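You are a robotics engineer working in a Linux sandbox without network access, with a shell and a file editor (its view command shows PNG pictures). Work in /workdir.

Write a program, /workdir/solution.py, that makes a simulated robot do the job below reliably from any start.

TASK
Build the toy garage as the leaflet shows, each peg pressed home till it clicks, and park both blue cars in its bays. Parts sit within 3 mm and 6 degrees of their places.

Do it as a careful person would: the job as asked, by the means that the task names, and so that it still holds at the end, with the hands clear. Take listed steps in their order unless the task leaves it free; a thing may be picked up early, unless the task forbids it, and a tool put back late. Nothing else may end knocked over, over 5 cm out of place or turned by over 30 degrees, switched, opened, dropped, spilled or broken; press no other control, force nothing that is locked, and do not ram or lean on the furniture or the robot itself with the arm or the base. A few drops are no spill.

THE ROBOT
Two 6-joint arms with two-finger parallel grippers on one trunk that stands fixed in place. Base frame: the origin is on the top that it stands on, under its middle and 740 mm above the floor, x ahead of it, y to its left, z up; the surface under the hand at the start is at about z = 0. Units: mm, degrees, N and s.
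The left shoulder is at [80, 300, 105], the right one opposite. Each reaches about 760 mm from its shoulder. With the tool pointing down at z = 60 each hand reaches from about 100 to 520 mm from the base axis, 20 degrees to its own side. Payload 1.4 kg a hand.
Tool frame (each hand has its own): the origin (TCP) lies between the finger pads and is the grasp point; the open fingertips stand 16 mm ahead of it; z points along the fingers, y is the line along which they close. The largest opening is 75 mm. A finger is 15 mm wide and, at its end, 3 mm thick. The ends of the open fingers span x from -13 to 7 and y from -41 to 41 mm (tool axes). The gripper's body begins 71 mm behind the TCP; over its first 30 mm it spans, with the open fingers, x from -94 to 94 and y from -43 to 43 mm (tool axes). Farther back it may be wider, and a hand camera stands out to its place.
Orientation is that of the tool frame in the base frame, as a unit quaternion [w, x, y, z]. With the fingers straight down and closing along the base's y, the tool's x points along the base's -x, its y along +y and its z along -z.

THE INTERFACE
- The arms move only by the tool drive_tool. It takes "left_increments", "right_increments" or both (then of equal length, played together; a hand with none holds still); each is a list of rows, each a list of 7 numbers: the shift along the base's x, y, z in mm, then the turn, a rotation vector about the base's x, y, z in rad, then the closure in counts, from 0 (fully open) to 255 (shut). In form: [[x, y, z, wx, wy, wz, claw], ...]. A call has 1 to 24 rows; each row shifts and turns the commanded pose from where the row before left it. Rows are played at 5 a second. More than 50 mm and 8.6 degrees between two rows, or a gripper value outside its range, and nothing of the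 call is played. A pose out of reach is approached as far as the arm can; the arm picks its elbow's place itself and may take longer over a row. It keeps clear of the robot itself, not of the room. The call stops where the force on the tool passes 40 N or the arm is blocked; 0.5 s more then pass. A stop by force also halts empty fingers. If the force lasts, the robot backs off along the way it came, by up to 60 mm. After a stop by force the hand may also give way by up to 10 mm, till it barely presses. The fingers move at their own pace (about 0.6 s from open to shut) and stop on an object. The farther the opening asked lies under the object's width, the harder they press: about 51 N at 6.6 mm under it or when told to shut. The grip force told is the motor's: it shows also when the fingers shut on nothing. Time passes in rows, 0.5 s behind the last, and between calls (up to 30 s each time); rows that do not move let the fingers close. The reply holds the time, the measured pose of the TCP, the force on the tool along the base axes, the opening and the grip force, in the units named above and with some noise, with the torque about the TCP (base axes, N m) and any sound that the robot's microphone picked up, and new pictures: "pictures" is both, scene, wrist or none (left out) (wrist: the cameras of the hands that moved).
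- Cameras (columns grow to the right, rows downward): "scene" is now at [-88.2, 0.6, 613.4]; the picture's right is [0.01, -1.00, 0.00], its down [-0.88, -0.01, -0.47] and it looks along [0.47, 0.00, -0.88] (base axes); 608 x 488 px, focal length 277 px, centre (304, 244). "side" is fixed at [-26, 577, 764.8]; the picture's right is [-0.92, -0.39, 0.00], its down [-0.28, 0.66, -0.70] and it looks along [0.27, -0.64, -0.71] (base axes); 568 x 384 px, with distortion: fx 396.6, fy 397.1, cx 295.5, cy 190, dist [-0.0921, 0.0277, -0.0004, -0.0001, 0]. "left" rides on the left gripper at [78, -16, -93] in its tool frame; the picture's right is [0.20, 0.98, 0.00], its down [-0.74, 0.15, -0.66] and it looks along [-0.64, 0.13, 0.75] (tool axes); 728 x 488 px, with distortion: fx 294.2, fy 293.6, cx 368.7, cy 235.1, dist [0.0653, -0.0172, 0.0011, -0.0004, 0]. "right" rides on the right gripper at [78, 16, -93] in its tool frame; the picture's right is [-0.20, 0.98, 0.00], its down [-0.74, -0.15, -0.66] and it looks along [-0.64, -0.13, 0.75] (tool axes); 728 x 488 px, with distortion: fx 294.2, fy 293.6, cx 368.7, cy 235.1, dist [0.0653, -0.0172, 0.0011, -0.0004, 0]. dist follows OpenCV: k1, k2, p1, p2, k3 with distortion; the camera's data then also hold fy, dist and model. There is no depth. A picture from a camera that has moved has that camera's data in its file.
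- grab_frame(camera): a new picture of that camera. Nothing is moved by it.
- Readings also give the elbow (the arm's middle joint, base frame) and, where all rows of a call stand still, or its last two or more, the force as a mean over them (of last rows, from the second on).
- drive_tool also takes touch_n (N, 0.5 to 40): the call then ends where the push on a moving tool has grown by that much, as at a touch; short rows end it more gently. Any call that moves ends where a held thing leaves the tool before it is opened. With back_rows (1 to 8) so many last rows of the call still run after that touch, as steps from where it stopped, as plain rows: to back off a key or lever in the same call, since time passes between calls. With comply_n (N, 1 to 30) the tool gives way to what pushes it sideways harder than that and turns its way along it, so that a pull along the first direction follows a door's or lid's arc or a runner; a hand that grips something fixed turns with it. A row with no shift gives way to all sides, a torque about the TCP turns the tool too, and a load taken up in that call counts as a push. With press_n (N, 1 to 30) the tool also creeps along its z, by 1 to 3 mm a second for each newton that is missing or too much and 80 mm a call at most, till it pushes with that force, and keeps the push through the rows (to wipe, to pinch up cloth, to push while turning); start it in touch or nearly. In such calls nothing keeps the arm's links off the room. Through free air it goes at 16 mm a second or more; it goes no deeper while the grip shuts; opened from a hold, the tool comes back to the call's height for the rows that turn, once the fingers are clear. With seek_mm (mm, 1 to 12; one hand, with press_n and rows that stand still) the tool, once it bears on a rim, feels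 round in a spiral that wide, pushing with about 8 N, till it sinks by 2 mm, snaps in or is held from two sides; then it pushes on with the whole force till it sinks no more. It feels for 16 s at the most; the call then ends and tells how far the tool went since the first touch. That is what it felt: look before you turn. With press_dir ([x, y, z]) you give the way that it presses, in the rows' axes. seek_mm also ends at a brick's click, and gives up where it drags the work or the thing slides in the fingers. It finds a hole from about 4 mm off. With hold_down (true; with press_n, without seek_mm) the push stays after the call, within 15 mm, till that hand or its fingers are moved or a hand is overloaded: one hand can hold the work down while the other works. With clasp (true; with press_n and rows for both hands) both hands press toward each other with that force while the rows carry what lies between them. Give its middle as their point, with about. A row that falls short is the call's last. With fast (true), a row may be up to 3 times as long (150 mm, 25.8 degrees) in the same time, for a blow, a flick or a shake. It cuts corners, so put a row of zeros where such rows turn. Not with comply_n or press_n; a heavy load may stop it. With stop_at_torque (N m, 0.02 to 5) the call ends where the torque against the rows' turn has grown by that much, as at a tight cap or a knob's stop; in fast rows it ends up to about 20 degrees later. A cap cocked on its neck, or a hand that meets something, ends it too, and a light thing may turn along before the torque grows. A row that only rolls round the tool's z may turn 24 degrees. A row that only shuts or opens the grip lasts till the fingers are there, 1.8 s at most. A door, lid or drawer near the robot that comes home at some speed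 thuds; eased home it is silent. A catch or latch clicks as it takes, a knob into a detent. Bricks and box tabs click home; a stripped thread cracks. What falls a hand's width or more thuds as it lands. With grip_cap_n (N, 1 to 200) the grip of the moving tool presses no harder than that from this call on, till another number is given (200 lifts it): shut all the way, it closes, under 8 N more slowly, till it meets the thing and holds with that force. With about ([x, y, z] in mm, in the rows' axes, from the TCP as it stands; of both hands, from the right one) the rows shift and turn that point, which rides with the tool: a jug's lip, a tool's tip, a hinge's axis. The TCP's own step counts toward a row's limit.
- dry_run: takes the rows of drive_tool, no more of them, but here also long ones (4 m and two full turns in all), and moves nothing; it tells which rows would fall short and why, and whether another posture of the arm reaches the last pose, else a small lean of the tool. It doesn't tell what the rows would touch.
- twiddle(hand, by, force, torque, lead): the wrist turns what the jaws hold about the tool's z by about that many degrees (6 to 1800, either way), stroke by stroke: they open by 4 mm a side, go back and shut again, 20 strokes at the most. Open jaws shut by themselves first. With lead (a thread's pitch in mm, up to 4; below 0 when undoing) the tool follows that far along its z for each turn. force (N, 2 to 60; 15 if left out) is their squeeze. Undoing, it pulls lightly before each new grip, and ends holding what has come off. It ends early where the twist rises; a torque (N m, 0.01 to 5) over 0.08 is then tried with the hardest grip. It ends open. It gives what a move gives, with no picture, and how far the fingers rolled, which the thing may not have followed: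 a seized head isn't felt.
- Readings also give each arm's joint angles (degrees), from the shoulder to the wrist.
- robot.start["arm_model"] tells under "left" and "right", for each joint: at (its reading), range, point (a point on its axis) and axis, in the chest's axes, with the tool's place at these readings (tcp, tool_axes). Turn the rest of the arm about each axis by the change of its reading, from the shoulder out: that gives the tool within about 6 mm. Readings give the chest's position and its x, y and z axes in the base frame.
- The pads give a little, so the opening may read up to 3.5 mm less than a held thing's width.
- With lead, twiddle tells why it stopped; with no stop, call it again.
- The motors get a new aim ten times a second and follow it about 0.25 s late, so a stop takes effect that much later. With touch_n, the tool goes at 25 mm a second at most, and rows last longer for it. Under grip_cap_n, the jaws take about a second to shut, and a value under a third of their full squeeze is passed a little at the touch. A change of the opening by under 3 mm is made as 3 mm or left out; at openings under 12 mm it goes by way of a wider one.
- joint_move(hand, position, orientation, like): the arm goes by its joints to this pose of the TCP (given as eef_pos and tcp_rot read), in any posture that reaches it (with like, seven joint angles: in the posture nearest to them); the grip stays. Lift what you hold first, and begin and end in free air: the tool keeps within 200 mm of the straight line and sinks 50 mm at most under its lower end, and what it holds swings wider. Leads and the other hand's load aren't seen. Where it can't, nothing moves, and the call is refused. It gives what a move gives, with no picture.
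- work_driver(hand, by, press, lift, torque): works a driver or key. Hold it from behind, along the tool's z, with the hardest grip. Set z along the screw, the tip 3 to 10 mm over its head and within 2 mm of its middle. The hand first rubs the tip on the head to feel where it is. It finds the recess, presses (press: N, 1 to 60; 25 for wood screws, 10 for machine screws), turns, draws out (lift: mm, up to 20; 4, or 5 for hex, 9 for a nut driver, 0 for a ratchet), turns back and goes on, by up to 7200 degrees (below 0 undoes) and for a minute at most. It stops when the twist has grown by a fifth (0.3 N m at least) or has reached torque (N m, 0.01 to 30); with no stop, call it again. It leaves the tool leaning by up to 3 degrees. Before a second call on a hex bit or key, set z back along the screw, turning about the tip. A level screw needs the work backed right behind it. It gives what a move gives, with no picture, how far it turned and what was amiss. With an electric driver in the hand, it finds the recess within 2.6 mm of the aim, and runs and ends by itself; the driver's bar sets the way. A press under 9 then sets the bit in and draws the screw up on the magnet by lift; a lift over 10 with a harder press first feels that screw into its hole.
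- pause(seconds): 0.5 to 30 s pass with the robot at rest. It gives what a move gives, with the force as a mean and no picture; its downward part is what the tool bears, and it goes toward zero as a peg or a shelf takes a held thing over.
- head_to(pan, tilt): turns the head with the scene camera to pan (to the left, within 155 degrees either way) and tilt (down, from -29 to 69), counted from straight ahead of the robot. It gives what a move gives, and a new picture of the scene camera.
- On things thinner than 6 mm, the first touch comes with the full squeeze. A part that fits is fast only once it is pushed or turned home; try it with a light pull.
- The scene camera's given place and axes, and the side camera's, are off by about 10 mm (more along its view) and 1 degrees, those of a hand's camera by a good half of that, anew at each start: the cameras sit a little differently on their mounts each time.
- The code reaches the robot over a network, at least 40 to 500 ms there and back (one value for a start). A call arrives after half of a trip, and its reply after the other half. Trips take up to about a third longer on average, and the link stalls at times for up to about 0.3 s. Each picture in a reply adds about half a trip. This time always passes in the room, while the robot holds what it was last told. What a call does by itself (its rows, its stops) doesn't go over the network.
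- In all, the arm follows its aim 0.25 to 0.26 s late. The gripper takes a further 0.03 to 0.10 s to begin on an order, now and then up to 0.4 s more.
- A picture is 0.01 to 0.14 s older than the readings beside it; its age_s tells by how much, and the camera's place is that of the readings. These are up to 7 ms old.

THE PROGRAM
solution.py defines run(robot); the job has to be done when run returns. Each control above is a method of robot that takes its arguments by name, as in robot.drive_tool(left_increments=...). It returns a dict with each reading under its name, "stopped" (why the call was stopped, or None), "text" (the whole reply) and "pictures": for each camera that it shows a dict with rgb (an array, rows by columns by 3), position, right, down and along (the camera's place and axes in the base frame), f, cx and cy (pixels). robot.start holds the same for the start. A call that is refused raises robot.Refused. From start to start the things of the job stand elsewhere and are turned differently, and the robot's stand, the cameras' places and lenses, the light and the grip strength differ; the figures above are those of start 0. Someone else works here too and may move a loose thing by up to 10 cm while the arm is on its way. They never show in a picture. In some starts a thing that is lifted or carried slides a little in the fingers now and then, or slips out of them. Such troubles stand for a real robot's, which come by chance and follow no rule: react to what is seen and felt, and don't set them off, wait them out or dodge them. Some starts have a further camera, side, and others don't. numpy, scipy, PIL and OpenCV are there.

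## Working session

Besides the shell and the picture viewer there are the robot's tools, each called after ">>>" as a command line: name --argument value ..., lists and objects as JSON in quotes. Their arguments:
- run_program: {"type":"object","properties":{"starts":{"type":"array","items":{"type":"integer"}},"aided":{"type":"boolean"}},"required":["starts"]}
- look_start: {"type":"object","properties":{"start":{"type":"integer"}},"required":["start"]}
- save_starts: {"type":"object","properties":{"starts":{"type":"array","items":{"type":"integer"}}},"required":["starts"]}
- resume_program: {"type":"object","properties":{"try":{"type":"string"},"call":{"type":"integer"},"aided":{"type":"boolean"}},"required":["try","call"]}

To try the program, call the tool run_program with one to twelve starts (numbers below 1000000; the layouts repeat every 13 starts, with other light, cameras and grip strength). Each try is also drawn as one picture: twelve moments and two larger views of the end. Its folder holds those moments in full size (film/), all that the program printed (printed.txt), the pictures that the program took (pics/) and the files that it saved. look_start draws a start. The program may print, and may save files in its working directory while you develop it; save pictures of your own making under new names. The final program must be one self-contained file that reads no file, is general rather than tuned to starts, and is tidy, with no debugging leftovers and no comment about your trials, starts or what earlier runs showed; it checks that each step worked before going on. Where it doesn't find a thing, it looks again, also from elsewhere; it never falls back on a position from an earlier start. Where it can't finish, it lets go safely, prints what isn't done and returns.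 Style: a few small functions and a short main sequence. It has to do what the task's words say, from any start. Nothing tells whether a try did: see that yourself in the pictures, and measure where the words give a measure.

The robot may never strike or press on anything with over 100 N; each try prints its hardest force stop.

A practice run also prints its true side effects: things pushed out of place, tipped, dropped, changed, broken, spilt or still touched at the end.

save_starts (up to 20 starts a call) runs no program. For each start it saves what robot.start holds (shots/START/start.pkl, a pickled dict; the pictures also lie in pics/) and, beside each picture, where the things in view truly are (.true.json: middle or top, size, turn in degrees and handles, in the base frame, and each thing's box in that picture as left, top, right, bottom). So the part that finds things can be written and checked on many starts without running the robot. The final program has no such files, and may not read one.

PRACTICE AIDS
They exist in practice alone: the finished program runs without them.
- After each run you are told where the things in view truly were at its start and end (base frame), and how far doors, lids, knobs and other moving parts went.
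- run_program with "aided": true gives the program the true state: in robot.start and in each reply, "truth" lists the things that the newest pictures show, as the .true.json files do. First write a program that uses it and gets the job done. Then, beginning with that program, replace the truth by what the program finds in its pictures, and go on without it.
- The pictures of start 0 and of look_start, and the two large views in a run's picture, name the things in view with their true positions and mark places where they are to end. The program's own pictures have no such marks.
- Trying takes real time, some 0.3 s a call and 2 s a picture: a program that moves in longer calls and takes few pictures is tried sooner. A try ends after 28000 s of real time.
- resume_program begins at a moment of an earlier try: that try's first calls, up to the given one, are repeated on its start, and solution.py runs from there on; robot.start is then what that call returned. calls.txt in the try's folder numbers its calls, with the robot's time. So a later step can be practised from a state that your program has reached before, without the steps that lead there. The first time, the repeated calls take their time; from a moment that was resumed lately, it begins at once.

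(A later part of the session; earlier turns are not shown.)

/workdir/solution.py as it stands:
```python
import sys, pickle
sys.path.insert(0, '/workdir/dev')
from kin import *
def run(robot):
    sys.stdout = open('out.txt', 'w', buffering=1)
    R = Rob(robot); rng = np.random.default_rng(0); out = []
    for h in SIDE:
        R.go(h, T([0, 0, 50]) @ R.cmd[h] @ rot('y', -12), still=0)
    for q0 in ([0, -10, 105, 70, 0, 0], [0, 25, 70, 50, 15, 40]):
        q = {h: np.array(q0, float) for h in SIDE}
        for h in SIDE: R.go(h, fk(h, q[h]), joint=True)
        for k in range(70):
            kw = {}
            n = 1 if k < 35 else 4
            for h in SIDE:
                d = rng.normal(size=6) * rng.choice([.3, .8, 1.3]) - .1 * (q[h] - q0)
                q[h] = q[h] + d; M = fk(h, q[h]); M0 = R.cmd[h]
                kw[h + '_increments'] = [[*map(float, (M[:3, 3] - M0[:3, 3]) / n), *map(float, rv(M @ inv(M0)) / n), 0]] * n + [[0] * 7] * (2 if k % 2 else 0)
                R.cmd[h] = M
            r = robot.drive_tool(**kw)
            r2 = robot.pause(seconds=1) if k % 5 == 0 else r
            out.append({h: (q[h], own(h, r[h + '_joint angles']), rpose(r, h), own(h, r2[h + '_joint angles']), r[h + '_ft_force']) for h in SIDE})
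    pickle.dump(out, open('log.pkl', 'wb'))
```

```bash
cd /workdir; ls; wc -l src/*.py; cat build.py
```

```text
build.py
dev
mont.py
pics
runs
shots
solution.py
src
start0
tmp
   77 src/a_geom.py
  164 src/b_parts.py
  129 src/c_arm.py
  247 src/d_view.py
  617 total
import glob,sys
src=''.join(open(f).read() for f in sorted(glob.glob('/workdir/src/?_*.py')))
open('/workdir/dev/core.py','w').write(src)
if len(sys.argv)>1: open('/workdir/solution.py','w').write(src.rstrip()+'\n')
```

```bash
cd /workdir; cat src/a_geom.py src/b_parts.py
```

```text
"""Builds the toy garage as its leaflet shows, with two soft arms and their hand cameras."""
import cv2
import numpy as np
from scipy.spatial import ConvexHull
from scipy.spatial.transform import Rotation

X, Y, Z = 0, 1, 2
EYE = np.eye(4)


class Trouble(Exception):
    """A step did not work out."""


# ---------------------------------------------------------------- poses (4 x 4, mm and degrees, also in stacks)

def shift(x, y=0.0, z=0.0):
    pose = np.tile(EYE, np.broadcast(x, y, z).shape + (1, 1))
    pose[..., X, 3], pose[..., Y, 3], pose[..., Z, 3] = x, y, z
    return pose


def turn(axis, degrees):
    angle, i, j = np.radians(degrees), (axis + 1) % 3, (axis + 2) % 3
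    pose = np.tile(EYE, np.shape(angle) + (1, 1))
    pose[..., i, i] = pose[..., j, j] = np.cos(angle)
    pose[..., j, i], pose[..., i, j] = np.sin(angle), -np.sin(angle)
    return pose


def twist(six):
    """The pose given by a shift and a rotation vector."""
    six = np.asarray(six, float)
    pose = shift(six[..., 0], six[..., 1], six[..., 2])
    pose[..., :3, :3] = Rotation.from_rotvec(np.radians(six[..., 3:])).as_matrix()
    return pose


def rotvec(pose):
    return np.degrees(Rotation.from_matrix(pose[..., :3, :3]).as_rotvec())


def inv(pose):
    return np.linalg.inv(pose)


def apply(pose, points):
    points = np.asarray(points, float)
    moved = np.atleast_2d(points) @ np.swapaxes(pose[..., :3, :3], -1, -2) + pose[..., None, :3, 3]
    return moved[..., 0, :] if points.ndim == 1 else moved


def norm(vectors):
    return np.linalg.norm(vectors, axis=-1)


def unit(vectors):
    return vectors / (norm(vectors)[..., None] + 1e-12)


def adjoint(pose):
    """Maps a small twist in the axes of a pose to the same motion about the origin (turn in rad)."""
    rot, rad = pose[:3, :3], np.radians(1)
    return np.block([[rot, np.cross(pose[:3, 3], rot.T).T * rad], [np.zeros((3, 3)), rot * rad]])


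def between(start, end, shares):
    """Poses on the straight way from start to end."""
    poses = twist(np.outer(shares, np.r_[0, 0, 0, rotvec(end @ inv(start))])) @ start
    poses[:, :3, 3] = start[:3, 3] + np.outer(shares, end[:3, 3] - start[:3, 3])
    return poses


def raised(pose, height):
    return shift(0, 0, height) @ pose


# ---------------------------------------------------------------- the kit, as convex solids (origin: middle of the foot)

RED, ORANGE, YELLOW, GREEN, BLUE, LIGHT, DARK, GREY = range(8)


def block(length, width, low, high, x=0, y=0):
    return [(x + i * length / 2, y + j * width / 2, z) for i in (-1, 1) for j in (-1, 1) for z in (low, high)]


def lathe(profile, x=0, y=0):
    return [(x + r * np.cos(a), y + r * np.sin(a), z) for r, z in profile for a in np.arange(16) * np.pi / 8]


def prism(side, width, y=0):
    return [(x, y + j * width / 2, z) for x, z in side for j in (-1, 1)]


def peg(length, width, low, high, x, y):
    return block(length, width, low, high - 2, x, y) + block(length - 2.2, width - 2.2, low, high, x, y), GREY, 0


def paint(length, width, z, x, y, colour=LIGHT):
    return block(length, width, z, z + 0.1, x, y), colour, 0


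class Solids:
    """A union of convex bodies."""

    def __init__(self, bodies):
        planes = [np.unique(ConvexHull(body).equations.round(5) + 0.0, axis=0) for body in bodies]
        self.first = np.cumsum([0] + [len(p) for p in planes[:-1]])
        self.planes = np.concatenate(planes).astype(np.float32)

    def distance(self, points):
        """How far the points lie outside, or less."""
        heights = points.astype(np.float32) @ self.planes[:, :3].T + self.planes[:, 3]
        return np.maximum.reduceat(heights, self.first, axis=-1).min(-1)

    def hides(self, points, eye):
        rate = (points - eye) @ self.planes[:, :3].T
        share = -(self.planes[:, :3] @ eye + self.planes[:, 3] + 0.05) / np.where(abs(rate) < 1e-9, 1e-9, rate)
        enters = np.maximum.reduceat(np.where(rate < 0, share, -9), self.first, axis=1)
        leaves = np.minimum.reduceat(np.where(rate < 0, 9, share), self.first, axis=1)
        return ((enters < leaves) & (enters < 0.999) & (leaves > 0)).any(1)


def edge_samples(corners, step):
    """Points along the edges of a convex body: place, direction and the two faces' normals."""
    hull, samples, walked = ConvexHull(corners), [], step / 2
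    for i, neighbours in enumerate(hull.neighbors):
        for j in neighbours[neighbours > i]:
            faces = hull.equations[[i, j], :3]
            if faces[0] @ faces[1] < 0.9999:
                a, b = hull.points[np.intersect1d(hull.simplices[i], hull.simplices[j])]
                length = norm(b - a)
                for s in np.arange(walked % step, length, step):
                    if length < 4 or 0.8 < s < length - 0.8:
                        samples.append([a + (b - a) * s / length, (b - a) / length, *faces])
                walked -= length
    return np.reshape(samples, (-1, 4, 3))


class Shape:
    """One kind of part.

    bodies: (corners, colour, radius of the edges); symmetry: turns about z that leave it as it is;
    rests: directions that can point down; key: a point within its first body;
    grips: (point, closing axis, width); step: spacing of the edge samples.
    """

    def __init__(self, name, bodies, key, grips=(), symmetry=1, rests=(), step=2.0, bulk=None):
        self.name, self.key, self.grips, self.step = name, np.array(key, float), grips, step
        self.turns = turn(Z, np.arange(symmetry) * 360 / symmetry)
        thick = [np.ptp(corners, axis=0).min() > 0.2 for corners, _, _ in bodies]
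        solid = [body for body, is_thick in zip(bodies, thick) if is_thick]
        self.solids = Solids([corners for corners, _, _ in solid])
        self.corners = np.concatenate([corners for corners, _, _ in solid])
        low, high = self.corners.min(0), self.corners.max(0)
        self.size, self.centre, self.tint = high - low, (low + high) / 2, bodies[0][1]
        self.radius = norm(self.corners - self.centre).max()
        self.bulk = Solids(bulk or [block(*self.size[:2], 0, high[Z])])
        self.rests = [self.resting(down) for down in [(0, 0, -1), *rests]]
        samples = [edge_samples(corners, step) for corners, _, _ in bodies]
        body = np.repeat(np.arange(len(bodies)), [len(s) for s in samples])
        samples = np.concatenate(samples)
        keep = np.random.default_rng(0).permutation(np.flatnonzero(self.solids.distance(samples[:, 0]) > -0.2))
        self.points, self.along, self.face1, self.face2 = samples[keep].transpose(1, 0, 2)
        self.colour, self.bevel = (np.array([b[k] for b in bodies])[body[keep]] for k in (1, 2))
        self.painted = ~np.array(thick)[body[keep]]
        self.outward = unit(self.face1 + self.face2)
        self.seam = np.zeros(len(keep), bool)
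        for corners, colour, _ in solid:
            self.seam |= (self.colour == colour) & (Solids([corners]).distance(self.points + self.outward * 0.5) < 0.1)

    def resting(self, down):
        """The pose in which it rests on z = 0 with that direction down, its key point over the origin."""
        down = unit(np.array(down, float))
        axis = unit(np.cross(down, [0, 0, -1])) if abs(down[Z]) < 1 - 1e-6 else np.array([1, 0, 0])
        pose = twist(np.r_[0, 0, 0, axis * np.degrees(np.arccos(-down[Z]))])
        key = apply(pose, self.key)
        return shift(-key[X], -key[Y], -apply(pose, self.corners)[:, Z].min()) @ pose


BOTH = (-1, 1)
WEDGE = [(-60.3, 0), (60.3, 0), (60.3, 5.7), (-60.3, 82)]
WHEEL = [(6.5 * np.cos(a), 6.5 + 6.5 * np.sin(a)) for a in np.arange(16) * np.pi / 8]
BASE_PEGS = [*[peg(10, 10, 14, 24, x, 68 * s) for x in (-122, 0) for s in BOTH],
             peg(11, 5, 14, 23, -85, 0), peg(11, 5, 14, 23, -37, 0), peg(24, 10, 14, 23, 45.4, 0)]
DECK_PEGS = [peg(5, 11, 6, 15, -62, 0), *[peg(7, 7, 6, 15, -62, 41 * s) for s in BOTH],
             *[peg(30, 3.5, 6, 14, 0, 73 * s) for s in BOTH]]

BASE = Shape('base', [(block(280, 170, 0, 14), DARK, 1.5), paint(123.5, 34.4, 14, -69.7, 0), *BASE_PEGS,
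                      *[paint(17.2, 3.7, 14, 29.45 * k - 120.3, 52.8 * s) for k in range(9) for s in BOTH]],
             key=(80, 0, 12), step=4, bulk=[block(280, 170, 0, 14)] + [p[0] for p in BASE_PEGS])
DECK = Shape('deck', [(block(150, 164, 0, 6), GREEN, 1), (block(56, 10, 6, 21.7), LIGHT, 1), *DECK_PEGS,
                      *[(lathe([(4.7, 6), (4.7, 6.1)], 61 * i, 68 * j), GREY, 0) for i in BOTH for j in BOTH],
                      *[paint(76, 1.4, 6, 0, 34 * i + 20.4 * j) for i in BOTH for j in BOTH],
                      *[paint(1.4, 42, 6, 37.65 * j, 34 * i) for i in BOTH for j in BOTH]],
             key=(52, 0, 5), grips=[((0, 0, 14), Y, 10)], step=4,
             bulk=[block(150, 164, 0, 6), block(56, 10, 6, 22)] + [p[0] for p in DECK_PEGS])
RAMP = Shape('ramp', [(prism([*WEDGE[:2], (60.3, 1), (-60.3, 75.5)], 47.6), ORANGE, 0),
                      *[(prism(WEDGE, 3, 22.5 * s), ORANGE, 0) for s in BOTH]],
             key=(-25, 0, 25), grips=[((-30, 0, 30), Y, 48)], step=3, bulk=[prism(WEDGE, 48)],
             rests=[(0, 1, 0), (0, -1, 0), (-1, 0, 0), (76.3, 0, 120.6)])
PILLAR = Shape('pillar', [(block(18, 18, 0, 70), RED, 1), (lathe([(3.8, 70), (3.8, 80.6), (3.1, 82)]), RED, 0)],
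               key=(0, 0, 35), grips=[((0, 0, 40), Y, 18)], symmetry=4, rests=[(0, 1, 0)])
PUMP = Shape('pump', [(block(22.8, 15.9, 39, 45), RED, 1.8), (block(22, 15, 0, 39), LIGHT, 1.5),
                      *[(block(3, 3.9, 14, 32, 12.1 * s), DARK, 1.2) for s in BOTH],
                      *[(block(14, 0.1, 24.8, 34, 0, 7.55 * s), DARK, 0) for s in BOTH]],
             key=(0, 0, 42), grips=[((0, 0, 25), Y, 15)], symmetry=2,
             rests=[(0, 1, -0.01), (1, 0, -0.17), (0, 0, 1)], step=1.5)
LAMP = Shape('lamp', [(block(13.8, 13.8, 0, 18), DARK, 0.7), (lathe([(3.8, 18), (2.9, 52.4)]), DARK, 0),
                      (lathe([(4.1, 52.4), (7.55, 57.6), (7.55, 63.5), (3.1, 67.5)]), LIGHT, 0)],
             key=(0, 0, 9), grips=[((0, 0, 10), Y, 14)], symmetry=4, rests=[(0, 1, -0.01)], step=1.5)
SIGN = Shape('sign', [(block(4, 28, 35.2, 63), BLUE, 0.8), (block(13, 19, 0, 15.7), BLUE, 0.8),
                      (block(3.6, 5.8, 15.7, 35.2), GREY, 0)],
             key=(0, 10, 49), grips=[((0, 0, 10), X, 13)], symmetry=2, rests=[(1, 0, 0.095), (0, 1, -0.13)], step=1.5)
RAIL = Shape('railing', [(block(40, 9, 0, 11), YELLOW, 0.5), (block(90, 8.6, 19.2, 24), YELLOW, 0.5),
                         *[(block(6, 8.6, 11, 19.2, 14 * s), YELLOW, 0.5) for s in BOTH],
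                         *[(block(6, 8.6, 0, 19.2, 42.1 * s), YELLOW, 0.5) for s in BOTH]],
             key=(0, 0, 5.5), grips=[((0, 0, 12), Y, 9)], symmetry=2, rests=[(0, 1, 0), (0, 0, 1)])
CAR = Shape('car', [(prism([(-33, 4), (33, 4), (33, 17), (-13.8, 17.4), (-33, 14)], 29.3), BLUE, 2),
                    (prism([(-11, 17), (25, 17), (13, 25), (-4, 25)], 23.8), DARK, 1),
                    (block(19, 25.2, 25, 26, 4.4), YELLOW, 0.4),
                    *[(prism([(x + 20.1 * i, z) for x, z in WHEEL], 4, 14 * j), DARK, 0.5) for i in BOTH for j in BOTH]],
            key=(-22, 0, 11), grips=[((0, 0, 12), Y, 29)], rests=[(0, 1, 0), (0, -1, 0), (0, 0, 1)])


class Part:
    """A thing on the table. While an arm holds it, grip is its pose in that tool's frame."""

    def __init__(self, shape, pose):
        self.shape, self.rest = shape, pose
        self.holder = self.grip = self.seat = None

    @property
    def pose(self):
        return self.holder.tool @ self.grip if self.holder else self.rest

    @property
    def centre(self):
        return apply(self.pose, self.shape.centre)
```

```bash
cd /workdir; cat src/c_arm.py src/d_view.py; cat dev/dv.py dev/u1.py
```

```text
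# ---------------------------------------------------------------- the arms

JOINT_AXES = (Z, Y, Y, Y, Z, X)
LINKS = [EYE, shift(20, 0, 105), shift(0, 0, 264) @ turn(Y, -90), shift(245, 0, 60), shift(74), EYE]
FLANGE = shift(166.3, 0, -44) @ turn(Y, 90)
JOINT_LOW, JOINT_HIGH = np.array([[-145, -85, 28, -85, -84, -114], [145, 112, 170, 85, 84, 114]])
BACKLASH = np.array([0.15, 0, 0, 0, 0, 0.1])
FRICTION = np.array([0.4, 1.1, 0.85, 0.85, 0.7, 0.7])  # how far a joint rests behind its command
CAMERA_TURN = {1: (-34.34, -27.99, 74.71), -1: (-29.5, -36.21, 96.8)}


def chain(root, q):
    """The frames of the six joints and of the tool."""
    frames = [root]
    for k, (link, axis) in enumerate(zip(LINKS, JOINT_AXES)):
        frames.append(frames[-1] @ link @ turn(axis, q[..., k]))
    return frames[1:] + [frames[-1] @ FLANGE]


def unchain(root, tool):
    """The joint angles for a pose of the tool; NaN where the arm is too short."""
    tool = inv(root) @ tool
    x, z = tool[..., :3, X], tool[..., :3, Z]
    wrist = tool[..., :3, 3] - 44 * x - 166.3 * z
    swing = np.arctan2(wrist[..., Y], wrist[..., X])
    cos, sin = np.cos(swing), np.sin(swing)
    sideways = np.arcsin(np.clip(cos * z[..., Y] - sin * z[..., X], -1, 1))
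    pitch = np.arctan2(-z[..., Z], cos * z[..., X] + sin * z[..., Y])
    out, up = norm(wrist[..., :2]) - 20 - 74 * np.cos(pitch), wrist[..., Z] - 105 + 74 * np.sin(pitch)
    forearm = np.hypot(245, 60)
    bend = (out ** 2 + up ** 2 - 264 ** 2 - forearm ** 2) / (2 * 264 * forearm)
    bend = np.arccos(np.where(abs(bend) <= 1, bend, np.nan))
    shoulder = np.arctan2(out, up) - np.arctan2(forearm * np.sin(bend), 264 + forearm * np.cos(bend))
    elbow = bend + np.arctan2(60, 245)
    across = np.stack([-sin * np.cos(pitch), cos * np.cos(pitch), 0 * pitch], -1)
    upward = np.stack([cos * np.sin(pitch), sin * np.sin(pitch), np.cos(pitch)], -1)
    roll = np.arctan2((np.cross(upward, z) * x).sum(-1), -(upward * x).sum(-1))
    return np.degrees(np.stack([swing, shoulder, elbow, pitch + np.pi / 2 - shoulder - elbow, sideways, roll], -1))


def slack_of(q):
    """Degrees left to the nearest joint limit; negative where there is no such posture."""
    return np.nan_to_num(np.minimum(q - JOINT_LOW, JOINT_HIGH - q), nan=-99).min(-1)


class Arm:
    """One arm. Joint angles are those it reads; poses are true ones, as far as its errors are known.

    errors: the twist of its foot, the offsets of its joints and the twist of its camera about the TCP.
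    """

    def __init__(self, robot, name, side):
        self.robot, self.name, self.side = robot, name, side
        self.foot = shift(60, 300 * side, 0)
        self.mount = twist([78, -16 * side, -93, *CAMERA_TURN[side]])
        self.errors, self.claw, self.load, self.lagging = np.zeros(18), 0, None, None
        self.take(robot.start)
        self.aim = self.q

    def take(self, reply):
        """Notes the readings of a reply."""
        a, s = reply[self.name + '_joint angles'], -self.side
        pose = chain(self.foot, np.array([s * a[0], a[1], a[3], a[4], s * (90 - a[5]), s * a[6]]))[-1]
        told = shift(*reply[self.name + '_eef_pos'])
        told[:3, :3] = Rotation.from_quat(np.roll(reply[self.name + '_tcp_rot'], -1)).as_matrix()
        told[:3, :3] = between(pose, told, [0.5])[0, :3, :3]
        self.q = unchain(self.foot, told)
        self.lagging = np.clip(self.q if self.lagging is None else self.lagging, self.q - BACKLASH, self.q + BACKLASH)
        self.gap, self.force = reply[self.name + '_gripper_width'], np.array(reply[self.name + '_ft_force'])
        self.reply = reply

    def frames(self, q):
        return chain(self.foot @ twist(self.errors[:6]), q + self.errors[6:12])

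    def solve(self, tool):
        return unchain(self.foot @ twist(self.errors[:6]), tool) - self.errors[6:12]

    @property
    def tool(self):
        return self.frames(self.lagging)[-1]

    @property
    def camera(self):
        """The camera's pose in the tool's frame."""
        return twist(self.errors[12:]) @ self.mount

    def rows(self, postures, pace):
        """Rows of at most pace mm that take the command through these postures."""
        way = [self.aim]
        for q in postures:
            poses = chain(self.foot, np.linspace(way[-1], q, 9))[-1]
            far = norm(np.diff(poses[:, :3, 3], axis=0)).max() / pace
            turned = norm(rotvec(poses[1:] @ inv(poses[:-1]))).max() / min(7.5, pace / 3)
            way += list(np.linspace(way[-1], q, int(8 * max(far, turned)) + 2)[1:])
        poses = chain(self.foot, np.array(way))[-1]
        self.aim = way[-1]
        return np.c_[np.diff(poses[:, :3, 3], axis=0), np.radians(rotvec(poses[1:] @ inv(poses[:-1])))]

    def drive(self, postures=(), pace=35, still=1, **options):
        """Moves through the postures, then stands still for some rows. Returns why it was stopped, or None."""
        rows = self.rows(postures, pace) if len(postures) else np.zeros((0, 6))
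        rows = [[*map(float, row), int(self.claw)] for row in np.r_[rows, np.zeros((still, 6))]]
        for k in range(0, len(rows), 24):
            reply = self.robot.drive_tool(**{self.name + '_increments': rows[k:k + 24]}, **options)
            self.take(reply)
            stop = reply['stopped'] or next((key for key in reply if 'out of reach' in key), None)
            if stop:
                self.aim = self.q
                return stop
        return None

    def open(self, gap, still=3):
        self.claw = np.clip(round(255 - gap * 3.37), 0, 255)
        self.drive(still=still)

    def line(self, tool, pace=12, **options):
        """Moves straight to a pose, each joint's command leading by what its friction takes."""
        start = self.tool
        count = int(max(norm(tool[:3, 3] - start[:3, 3]) / pace, norm(rotvec(tool @ inv(start))) / 4)) + 1
        way = self.solve(between(start, tool, np.arange(count + 1) / count))
        if slack_of(way).min() < -3:
            raise Trouble(f'the {self.name} arm cannot reach so far')
        lead = (FRICTION + BACKLASH) * np.clip(np.diff(way, axis=0) * count / 0.15, -1, 1)
        return self.drive(way[1:] + lead, pace=35, **options)

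    def look(self):
        return View(self.robot.grab_frame(camera=self.name)['pictures'][self.name], self)


# ---------------------------------------------------------------- pictures

# The outline of a finger as the hand's camera sees it: up its outer front edge, down its inner back edge.
FINGER = np.array([(6.7, 23.3, -50), (6.8, 17.3, -36), (6.75, 10.2, -19), (6.7, 7.6, -12.8), (6.5, 6.9, -8.4),
                   (6.5, 5.4, 0), (6.7, 2.75, 13.8), (6.2, 2.05, 15.5), (5.8, 0, 14.8), (-4.4, 0, 14.7),
                   (-16.7, 0, 1.25), (-24.8, 0.55, -7.8), (-40.9, 1.65, -25.7), (-55.3, 2.65, -41.6)])


def band(value, a, b, c, d):
    return np.clip(np.minimum((value - a) / (b - a), (d - value) / (d - c)), 0, 1)


def colour_maps(rgb):
    """How well each pixel goes with each of the kit's colours (0 to 255), whatever the light."""
    some = rgb[::4, ::4].reshape(-1, 3).astype(np.float32)
    pale = some[(some.min(1) > 0.7 * some.max(1)) & (some.max(1) > 120)]
    white = np.percentile(pale, 70, axis=0) if len(pale) > 300 else np.full(3, 200)
    smooth = cv2.GaussianBlur(rgb, (0, 0), 0.8).astype(np.float32) / white.astype(np.float32)
    hue, strength, value = cv2.split(cv2.cvtColor(smooth, cv2.COLOR_RGB2HSV))
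    hue = np.where(hue > 320, hue - 360, hue)
    lit = band(value, 0.12, 0.22, 8, 9)
    maps = [band(hue, -30, -15, 11, 18) * band(strength, 0.3, 0.5, 2, 3) * lit,
            band(hue, 11, 17, 33, 42) * band(strength, 0.5, 0.62, 2, 3) * lit,
            band(hue, 33, 39, 62, 75) * band(strength, 0.42, 0.56, 2, 3) * lit,
            band(hue, 105, 122, 147, 158) * band(strength, 0.2, 0.35, 2, 3) * lit,
            band(hue, 185, 198, 235, 255) * band(strength, 0.28, 0.45, 2, 3) * lit,
            band(value, 0.42, 0.62, 8, 9) * band(strength, -2, -1, 0.22, 0.33),
            band(value, -2, -1, 0.48, 0.68) * band(strength * value, -2, -1, 0.12, 0.2), 0 * hue]
    return np.stack([(255 * m).astype(np.uint8) for m in maps])


class View:
    """A picture with the place it was taken from. slack: the twist by which the tool was off its reckoned pose."""

    def __init__(self, picture, arm=None):
        self.rgb, self.arm, self.slack = picture['rgb'], arm, np.zeros(6)
        self.focal = np.array([picture['f'], picture.get('fy', picture['f'])], np.float32)
        self.middle = np.array([picture['cx'], picture['cy']], np.float32)
        self.distortion = np.array(picture.get('dist', np.zeros(5)), np.float32)
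        self.colours = colour_maps(self.rgb)
        self.free = np.zeros(self.rgb.shape[:2], np.uint8)
        self.free[5:-5, 5:-5] = 1
        if arm:
            self.q, self.gap = arm.lagging, arm.gap
            self.place()
            self.mask_fingers()
        else:
            self.pose = shift(*picture['position'])
            self.pose[:3, :3] = np.c_[picture['right'], picture['down'], picture['along']]

    def place(self):
        self.tool = self.arm.frames(self.q)[-1] @ twist(self.slack)
        self.pose = self.tool @ self.arm.camera

    def pixel(self, points):
        """Where points given in the camera's axes show."""
        depth = np.maximum(points[..., Z], 1)
        x, y = points[..., X] / depth, points[..., Y] / depth
        k1, k2, p1, p2, _ = self.distortion
        r = np.minimum(x * x + y * y, 3)
        gain = 1 + r * (k1 + r * k2) + 2 * (p1 * y + p2 * x)
        return np.stack([x * gain + p2 * r, y * gain + p1 * r], -1) * self.focal + self.middle

    def index(self, points):
        """Row and column for points in the camera's axes; what is out of view lands on the border."""
        pixels = self.pixel(points) + 0.5
        return (np.clip(pixels[..., 1], 0, self.free.shape[0] - 1).astype(np.int32),
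                np.clip(pixels[..., 0], 0, self.free.shape[1] - 1).astype(np.int32))

    def shows(self, points):
        return self.free[self.index(apply(inv(self.pose), points))] > 0

    def cover(self, points):
        """Takes the convex outline of points in the camera's axes out of the free area."""
        outline = cv2.convexHull(np.clip(self.pixel(points), -3000, 3000).round().astype(np.int32))
        cv2.fillConvexPoly(self.free, outline, 0)
        cv2.polylines(self.free, [outline], True, 0, 5)

    def mask_fingers(self):
        to_camera = inv(self.arm.camera)
        self.free[5:-5, 5:-5] = 1
        root = np.array([(6.7, 3, -70), (6.7, 25, -70), (-65, 3, -55)])
        for points in (FINGER[3:12], np.r_[FINGER[:4], FINGER[11:], [(6.7, 0.5, -8)], root]):
            for side in BOTH:
                self.cover(apply(to_camera, (points + [0, self.gap / 2, 0]) * [1, side, 1]))
        self.cover(apply(to_camera, block(100, 190, -75, -58, -42)))

    def sees(self, part):
        """The part's pose in the camera's axes."""
        return inv(self.arm.camera) @ part.grip if self.arm and part.holder is self.arm else inv(self.pose) @ part.pose

    def profiles(self, image, pixels, normals, steps):
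        spots = (pixels[:, None] + normals[:, None] * steps[:, None]).astype(np.float32)
        return cv2.remap(image, spots[..., 0], spots[..., 1], cv2.INTER_LINEAR).astype(np.float32)

    def edges(self, pixels, normals, colours, reach):
        """How far along its normal the edge lies for each sample, and how clear it is (0 to 1)."""
        steps, sideways = np.arange(-reach - 1.5, reach + 1.6, 0.5), normals @ [[0, -1], [1, 0]]
        shades = sum(self.profiles(self.rgb, pixels + k * sideways, normals, steps) for k in (-1, 0, 1)) / 3
        slope = norm(shades[:, 3:] - shades[:, :-3])
        fading = np.zeros_like(slope)
        for colour in np.unique(colours):
            own = self.profiles(self.colours[colour], pixels[colours == colour], normals[colours == colour], steps)
            fading[colours == colour] = (own[:, :-3] - own[:, 3:]) / 255
        steps, before, here, after = steps[1:-3] + 0.75, slope[:, :-2], slope[:, 1:-1], slope[:, 2:]
        merit = np.sqrt(here) * np.clip(1 + 4 * fading[:, 1:-1], 0, 2) * np.exp(-(steps / reach) ** 2)
        merit *= (here > before) & (here >= after) & (here > 7)
        best = np.arange(len(pixels)), merit.argmax(1)
        fine = 0.25 * (before - after)[best] / np.minimum((before - 2 * here + after)[best], -1e-3)
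        return steps[best[1]] + np.clip(fine, -0.5, 0.5), np.minimum(1, here[best] / 45) * (merit[best] > 0)


def visible_edges(view, part, others=()):
    """The part's edge samples that the view shows: points and directions in the camera's axes, pointing so
    that the part lies on their left; their colours; and whether they are on an outline."""
    shape, pose = part.shape, view.sees(part)
    eye = inv(pose)[:3, 3]
    sight = unit(eye - shape.points)
    facing1, facing2 = (shape.face1 * sight).sum(1), (shape.face2 * sight).sum(1)
    fold, outline = (shape.face1 * shape.face2).sum(1), facing1 * facing2 < 0
    across = unit(np.cross(shape.along, sight))
    flip = np.sign((across * shape.outward).sum(1))[:, None]
    bulge = np.where(outline[:, None], across * flip, shape.outward)
    points = apply(pose, shape.points + shape.bevel[:, None] * (bulge - (shape.face1 + shape.face2) / (1 + fold[:, None])))
    crease = (np.minimum(facing1, facing2) > 0.15) & (fold < 0.8) & ~shape.painted
    k = np.flatnonzero((outline | crease) & ~shape.seam & (view.free[view.index(points)] > 0))
    k = k[~shape.solids.hides(shape.points[k], eye)]
    for other in others:
        local = inv(view.sees(other))
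        ray = unit(apply(pose, shape.centre))
        near = norm(np.cross(apply(view.sees(other), other.shape.centre), ray)) < other.shape.radius + shape.radius
        if other is not part and near and len(k):
            k = k[~other.shape.solids.hides(apply(local, points[k]), local[:3, 3])]
    return points[k], (shape.along * flip)[k] @ pose[:3, :3].T, np.where(outline, shape.colour, GREY)[k], outline[k]


class Sighting:
    """The edges found in one view near where a part's edges are expected."""

    def __init__(self, view, part, others, reach):
        self.view, self.part, self.count = view, part, 0
        points, along, colours, outline = visible_edges(view, part, others)
        if len(points) >= 8:
            pixels = view.pixel(points)
            self.normals = unit(view.pixel(points + 0.1 * along) - pixels) @ [[0, 1], [-1, 0]]
            offsets, clear = view.edges(pixels, self.normals, colours, reach)
            self.points, self.found = apply(inv(view.sees(part)), points), pixels + self.normals * offsets[:, None]
            self.weights = clear * np.where(outline, 1, 0.4) * min(1, 60 / len(points)) / 0.3 ** 2
            self.count, self.hits = outline.sum(), (outline & (clear > 0) & (abs(offsets) < 1)).sum()

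    def equations(self, tolerance):
        """Misses in pixels, their weights, and their change with a motion of the part about the world's origin."""
        view = self.view
        points = apply(view.sees(self.part), self.points)
        misses = ((view.pixel(points) - self.found) * self.normals).sum(1)
        slopes = np.stack([((view.pixel(points + 0.01 * e) - self.found) * self.normals).sum(1) - misses
                           for e in np.eye(3)], 1) / 0.01 @ view.pose[:3, :3].T
        weights = self.weights / (1 + (misses / tolerance) ** 2) ** 1.5
        return misses, weights, np.c_[slopes, np.cross(apply(view.pose, points), slopes)]


SLACK = np.array([0.6, 0.6, 0.6, 0.15, 0.15, 0.15])
ARM_ERRORS = np.array([12, 12, 12, 1, 1, 0.01, 1.5, 1.5, 2, 4, 3, 4, 0.2, 0.2, 0.3, 0.15, 0.15, 0.15])


def adjust(views, doubts, others=(), reaches=(4, 2.5, 2), arms=()):
    """Fits parts, and the errors of the given arms, to the edges in the views.

    doubts gives each part's spread as a twist about its middle, in the world's axes or, if it is held, the tool's.
    Returns for each part the share of its outline that was found, and the number of samples looked for.
    """
    blocks = {**{view: SLACK for view in views}, **doubts, **{arm: ARM_ERRORS for arm in arms}}
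    ends = np.cumsum([len(spread) for spread in blocks.values()])
    slot = {thing: np.arange(end - len(blocks[thing]), end) for thing, end in zip(blocks, ends)}
    prior = np.concatenate(list(blocks.values())).astype(float) ** -2
    state = np.concatenate([v.slack for v in views] + [np.zeros(6 * len(doubts))] + [arm.errors for arm in arms])
    first = {part: part.grip if part.holder else part.rest for part in doubts}
    pivot = {part: shift(*apply(first[part], part.shape.centre)) for part in doubts}

    def motions(view, part):
        carried = part.holder is view.arm
        frame = view.tool if carried else part.holder.tool if part.holder else EYE
        links = {part: adjoint(frame @ pivot[part] @ shift(*state[slot[part]][:3]))}
        if not carried:
            links[view] = -adjoint(view.tool)
            if view.arm in arms:
                joints = [adjoint(f)[:, 3 + axis] for f, axis in zip(view.arm.frames(view.q), JOINT_AXES)]
                links[view.arm] = np.c_[-adjoint(view.arm.foot), -np.array(joints).T, links[view]]
        return np.concatenate([slot[thing] for thing in links]), np.hstack(list(links.values()))

    for reach in reaches:
        sightings = [s for s in (Sighting(v, p, others, reach) for v in views for p in doubts) if s.count]
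        for tolerance in (reach / 2, reach / 3, max(reach / 5, 0.5)):
            matrix, pull = np.diag(prior), prior * state
            for sighting in sightings:
                misses, weights, slopes = sighting.equations(tolerance)
                k, links = motions(sighting.view, sighting.part)
                matrix[np.ix_(k, k)] += links.T @ (slopes.T * weights @ slopes) @ links
                pull[k] += links.T @ (slopes.T * weights @ misses)
            state = state - np.linalg.solve(matrix, pull)
            for arm in arms:
                arm.errors = state[slot[arm]]
            for view in views:
                view.slack = state[slot[view]]
                view.place()
            for part in doubts:
                setattr(part, 'grip' if part.holder else 'rest',
                        pivot[part] @ twist(state[slot[part]]) @ inv(pivot[part]) @ first[part])
    tally = {part: np.sum([(s.hits, s.count) for s in sightings if s.part is part] + [(0, 0)], 0) for part in doubts}
    return {part: (hits / max(count, 1), count) for part, (hits, count) in tally.items()}


def find_camera(arm, views):
    """Finds how the camera sits on its mount, from the outline of the open fingers."""
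    along = np.concatenate([k + (np.arange(n) + 0.5) / n for k, n in enumerate([8, 8, 3, 3, 4, 5, 3, 3, 2, 4, 4, 6, 5])])
    sides = np.repeat(BOTH, len(along))[:, None]
    points, ahead = ((np.tile(np.stack([np.interp(t, range(len(FINGER)), c) for c in FINGER.T], 1), (2, 1))
                      + [0, views[0].gap / 2, 0]) * np.c_[sides ** 2, sides, sides ** 2] for t in (along, along + 0.01))
    lens, nominal, spread = views[0], arm.mount, np.array([8, 8, 8, 0.5, 0.5, 0.5])

    def project(six, what=points):
        return lens.pixel(apply(inv(nominal @ twist(six)), what))

    normals = unit(project(np.zeros(6), ahead) - project(np.zeros(6))) @ [[0, 1], [-1, 0]] * sides
    tries = np.mgrid[-14:15:2, -14:15:2, -24:25:3, :1, :1, :1].reshape(6, -1).T
    shade = np.clip(np.mean([view.rgb.max(2) for view in views], 0), 70, 130).astype(np.float32)
    spots = project(tries).astype(np.float32)
    outside, inside = (cv2.remap(shade, spots + np.float32(k * normals), None, cv2.INTER_LINEAR) for k in (4, -4))
    six = tries[(outside - inside).mean(1).argmax()].astype(float)
    for reach in (8, 6, 4, 3, 2, 2):
        pixels = project(six)
        offsets, clear = np.hstack([view.edges(pixels, normals, np.full(len(pixels), DARK), reach) for view in views])
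        slopes = np.tile(np.stack([((project(six + 0.01 * e) - pixels) * normals).sum(1) / 0.01 for e in np.eye(6)], 1),
                         (len(views), 1))
        change = np.zeros(6)
        for tolerance in (reach / 2, reach / 3, reach / 5):
            weighted = slopes.T * clear / (1 + ((slopes @ change - offsets) / tolerance) ** 2) ** 1.5
            change = np.linalg.solve(weighted @ slopes + np.diag(spread ** -2.0), weighted @ offsets - six / spread ** 2)
        six += change
    if ((abs(offsets) < 1) & (clear > 0)).mean() < 0.5:
        raise Trouble(f'the {arm.name} camera does not show its fingers')
    arm.mount = nominal @ twist(six)
    for view in views:
        view.place()
        view.mask_fingers()


import os; os.environ['OMP_NUM_THREADS']='1'; os.environ['OPENBLAS_NUM_THREADS']='1'
import pickle, time, json, sys
from core import *
import core
cv2.setNumThreads(1)
np.set_printoptions(precision=2, suppress=True, linewidth=190)
def save(f,im): cv2.imwrite(f if '/' in f else '/workdir/tmp/'+f,np.ascontiguousarray(im[:,:,::-1]))
def grid(ims,c):
    H=max(i.shape[0] for i in ims);W=max(i.shape[1] for i in ims)
    ims=[cv2.copyMakeBorder(i,0,H-i.shape[0]+2,0,W-i.shape[1]+2,0) for i in ims]
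    while len(ims)%c: ims.append(ims[0]*0)
    return np.vstack([np.hstack(ims[k:k+c]) for k in range(0,len(ims),c)])
def draw(v,parts,k=1,mask=True):
    im=v.rgb.copy()
    if mask: im[(v.free==0)]=im[(v.free==0)]//2+np.array([40,0,40],np.uint8)
    im=cv2.resize(im,None,fx=k,fy=k,interpolation=cv2.INTER_CUBIC)
    for p in parts:
        pts,al,col,out=visible_edges(v,p,parts)
        for u,o in zip(v.pixel(pts),out): cv2.circle(im,tuple(np.round((u+.5)*k-.5).astype(int)),int(k>1.5),(0,255,255) if o else (255,0,255),-1)
    return im
class Fake:
    def __init__(s,r): s.start=r
KINDS={'garage base':BASE,'parking deck':DECK,'mini coupe':CAR,'fuel pump':PUMP,'pillar':PILLAR,'garage ramp':RAMP,'lamp post':LAMP,'parking sign':SIGN,'railing':RAIL}
def truth_part(t,sg=1):
    S=KINDS[t['name']]; return Part(S,shift(*t['centre'])@turn(Z,t['yaw'])@turn(X,sg*t['tilt'])@shift(*-S.centre))
def six(M): return np.r_[M[:3,3],rotvec(M)]
from dv import *
import kin
q=np.random.default_rng(0).uniform(JOINT_LOW,JOINT_HIGH,(5,6))*.5+[0,0,50,0,0,0]
f=shift(60,300,0); M=chain(f,q)[-1]; print(abs(M[0]-kin.fk('left',q[0])).max(), (unchain(f,M)-q))
log=pickle.load(open('../runs/005_start0/log.pkl','rb'))
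V,CF,NOM=pickle.load(open('../tmp/fing.pkl','rb'))
for h,s in (('left',1),('right',-1)):
    L=[r for r in log if r.get('hand')==h and h in r.get('pictures',{})]
    a=Arm(Fake(L[0]),h,s); vs=[]; t=time.time()
    for r in L[:6]: a.take(r); vs.append(View(r['pictures'][h],a))
    print(time.time()-t); find_camera(a,vs); print(time.time()-t,six(a.mount),six(CF[0,h]))
for S in KINDS.values(): print(S.name,len(S.points),S.seam.sum(),S.size,len(S.solids.planes))
v=vs[0]; pal=np.array([(255,0,0),(255,128,0),(255,255,0),(0,200,0),(0,0,255),(255,255,255),(60,60,120),(0,0,0)])
a.take(L[-6]); v2=View(L[-6]['pictures'][h],a); a.take(L[-2]); v3=View(L[-2]['pictures'][h],a)
save('m.png',grid([draw(x,[]) for x in (v,v2,v3)]+[np.clip(np.tensordot(x.colours/255.,pal,(0,0)),0,255).astype(np.uint8) for x in (v,v2,v3)],3))
```

```bash
cd /workdir; sed -i 's/steps\[1:-3\] + 0.75/steps[1:-4] + 0.75/' src/d_view.py; python build.py; cd dev; python u1.py
```

```text
5.684341886080802e-14 [[ 0.  0. -0.  0. -0. -0.]
 [ 0. -0.  0.  0.  0.  0.]
 [ 0.  0. -0. -0. -0. -0.]
 [-0.  0. -0.  0.  0.  0.]
 [ 0. -0.  0.  0. -0.  0.]]
0.08925008773803711
0.18525075912475586 [ 78.93 -11.95 -89.77 -34.07 -28.32  74.31] [ 78.74 -11.75 -90.   -33.94 -28.26  74.4 ]
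0.06716609001159668
0.14262914657592773 [ 83.95  17.07 -91.81 -29.34 -36.6   96.81] [ 83.67  17.04 -92.02 -29.19 -36.49  96.82]
base 1205 0 [280. 170.  24.] 76
deck 1097 0 [150.  164.   21.7] 62
car 521 0 [66. 32. 26.] 91
pump 464 0 [27.2 15.9 45. ] 24
pillar 332 14 [18. 18. 82.] 40
ramp 659 0 [120.6  48.   82. ] 18
lamp 722 15 [15.1 15.1 67.5] 74
sign 328 0 [13. 28. 63.] 18
railing 492 34 [90.2  9.  24. ] 36
```

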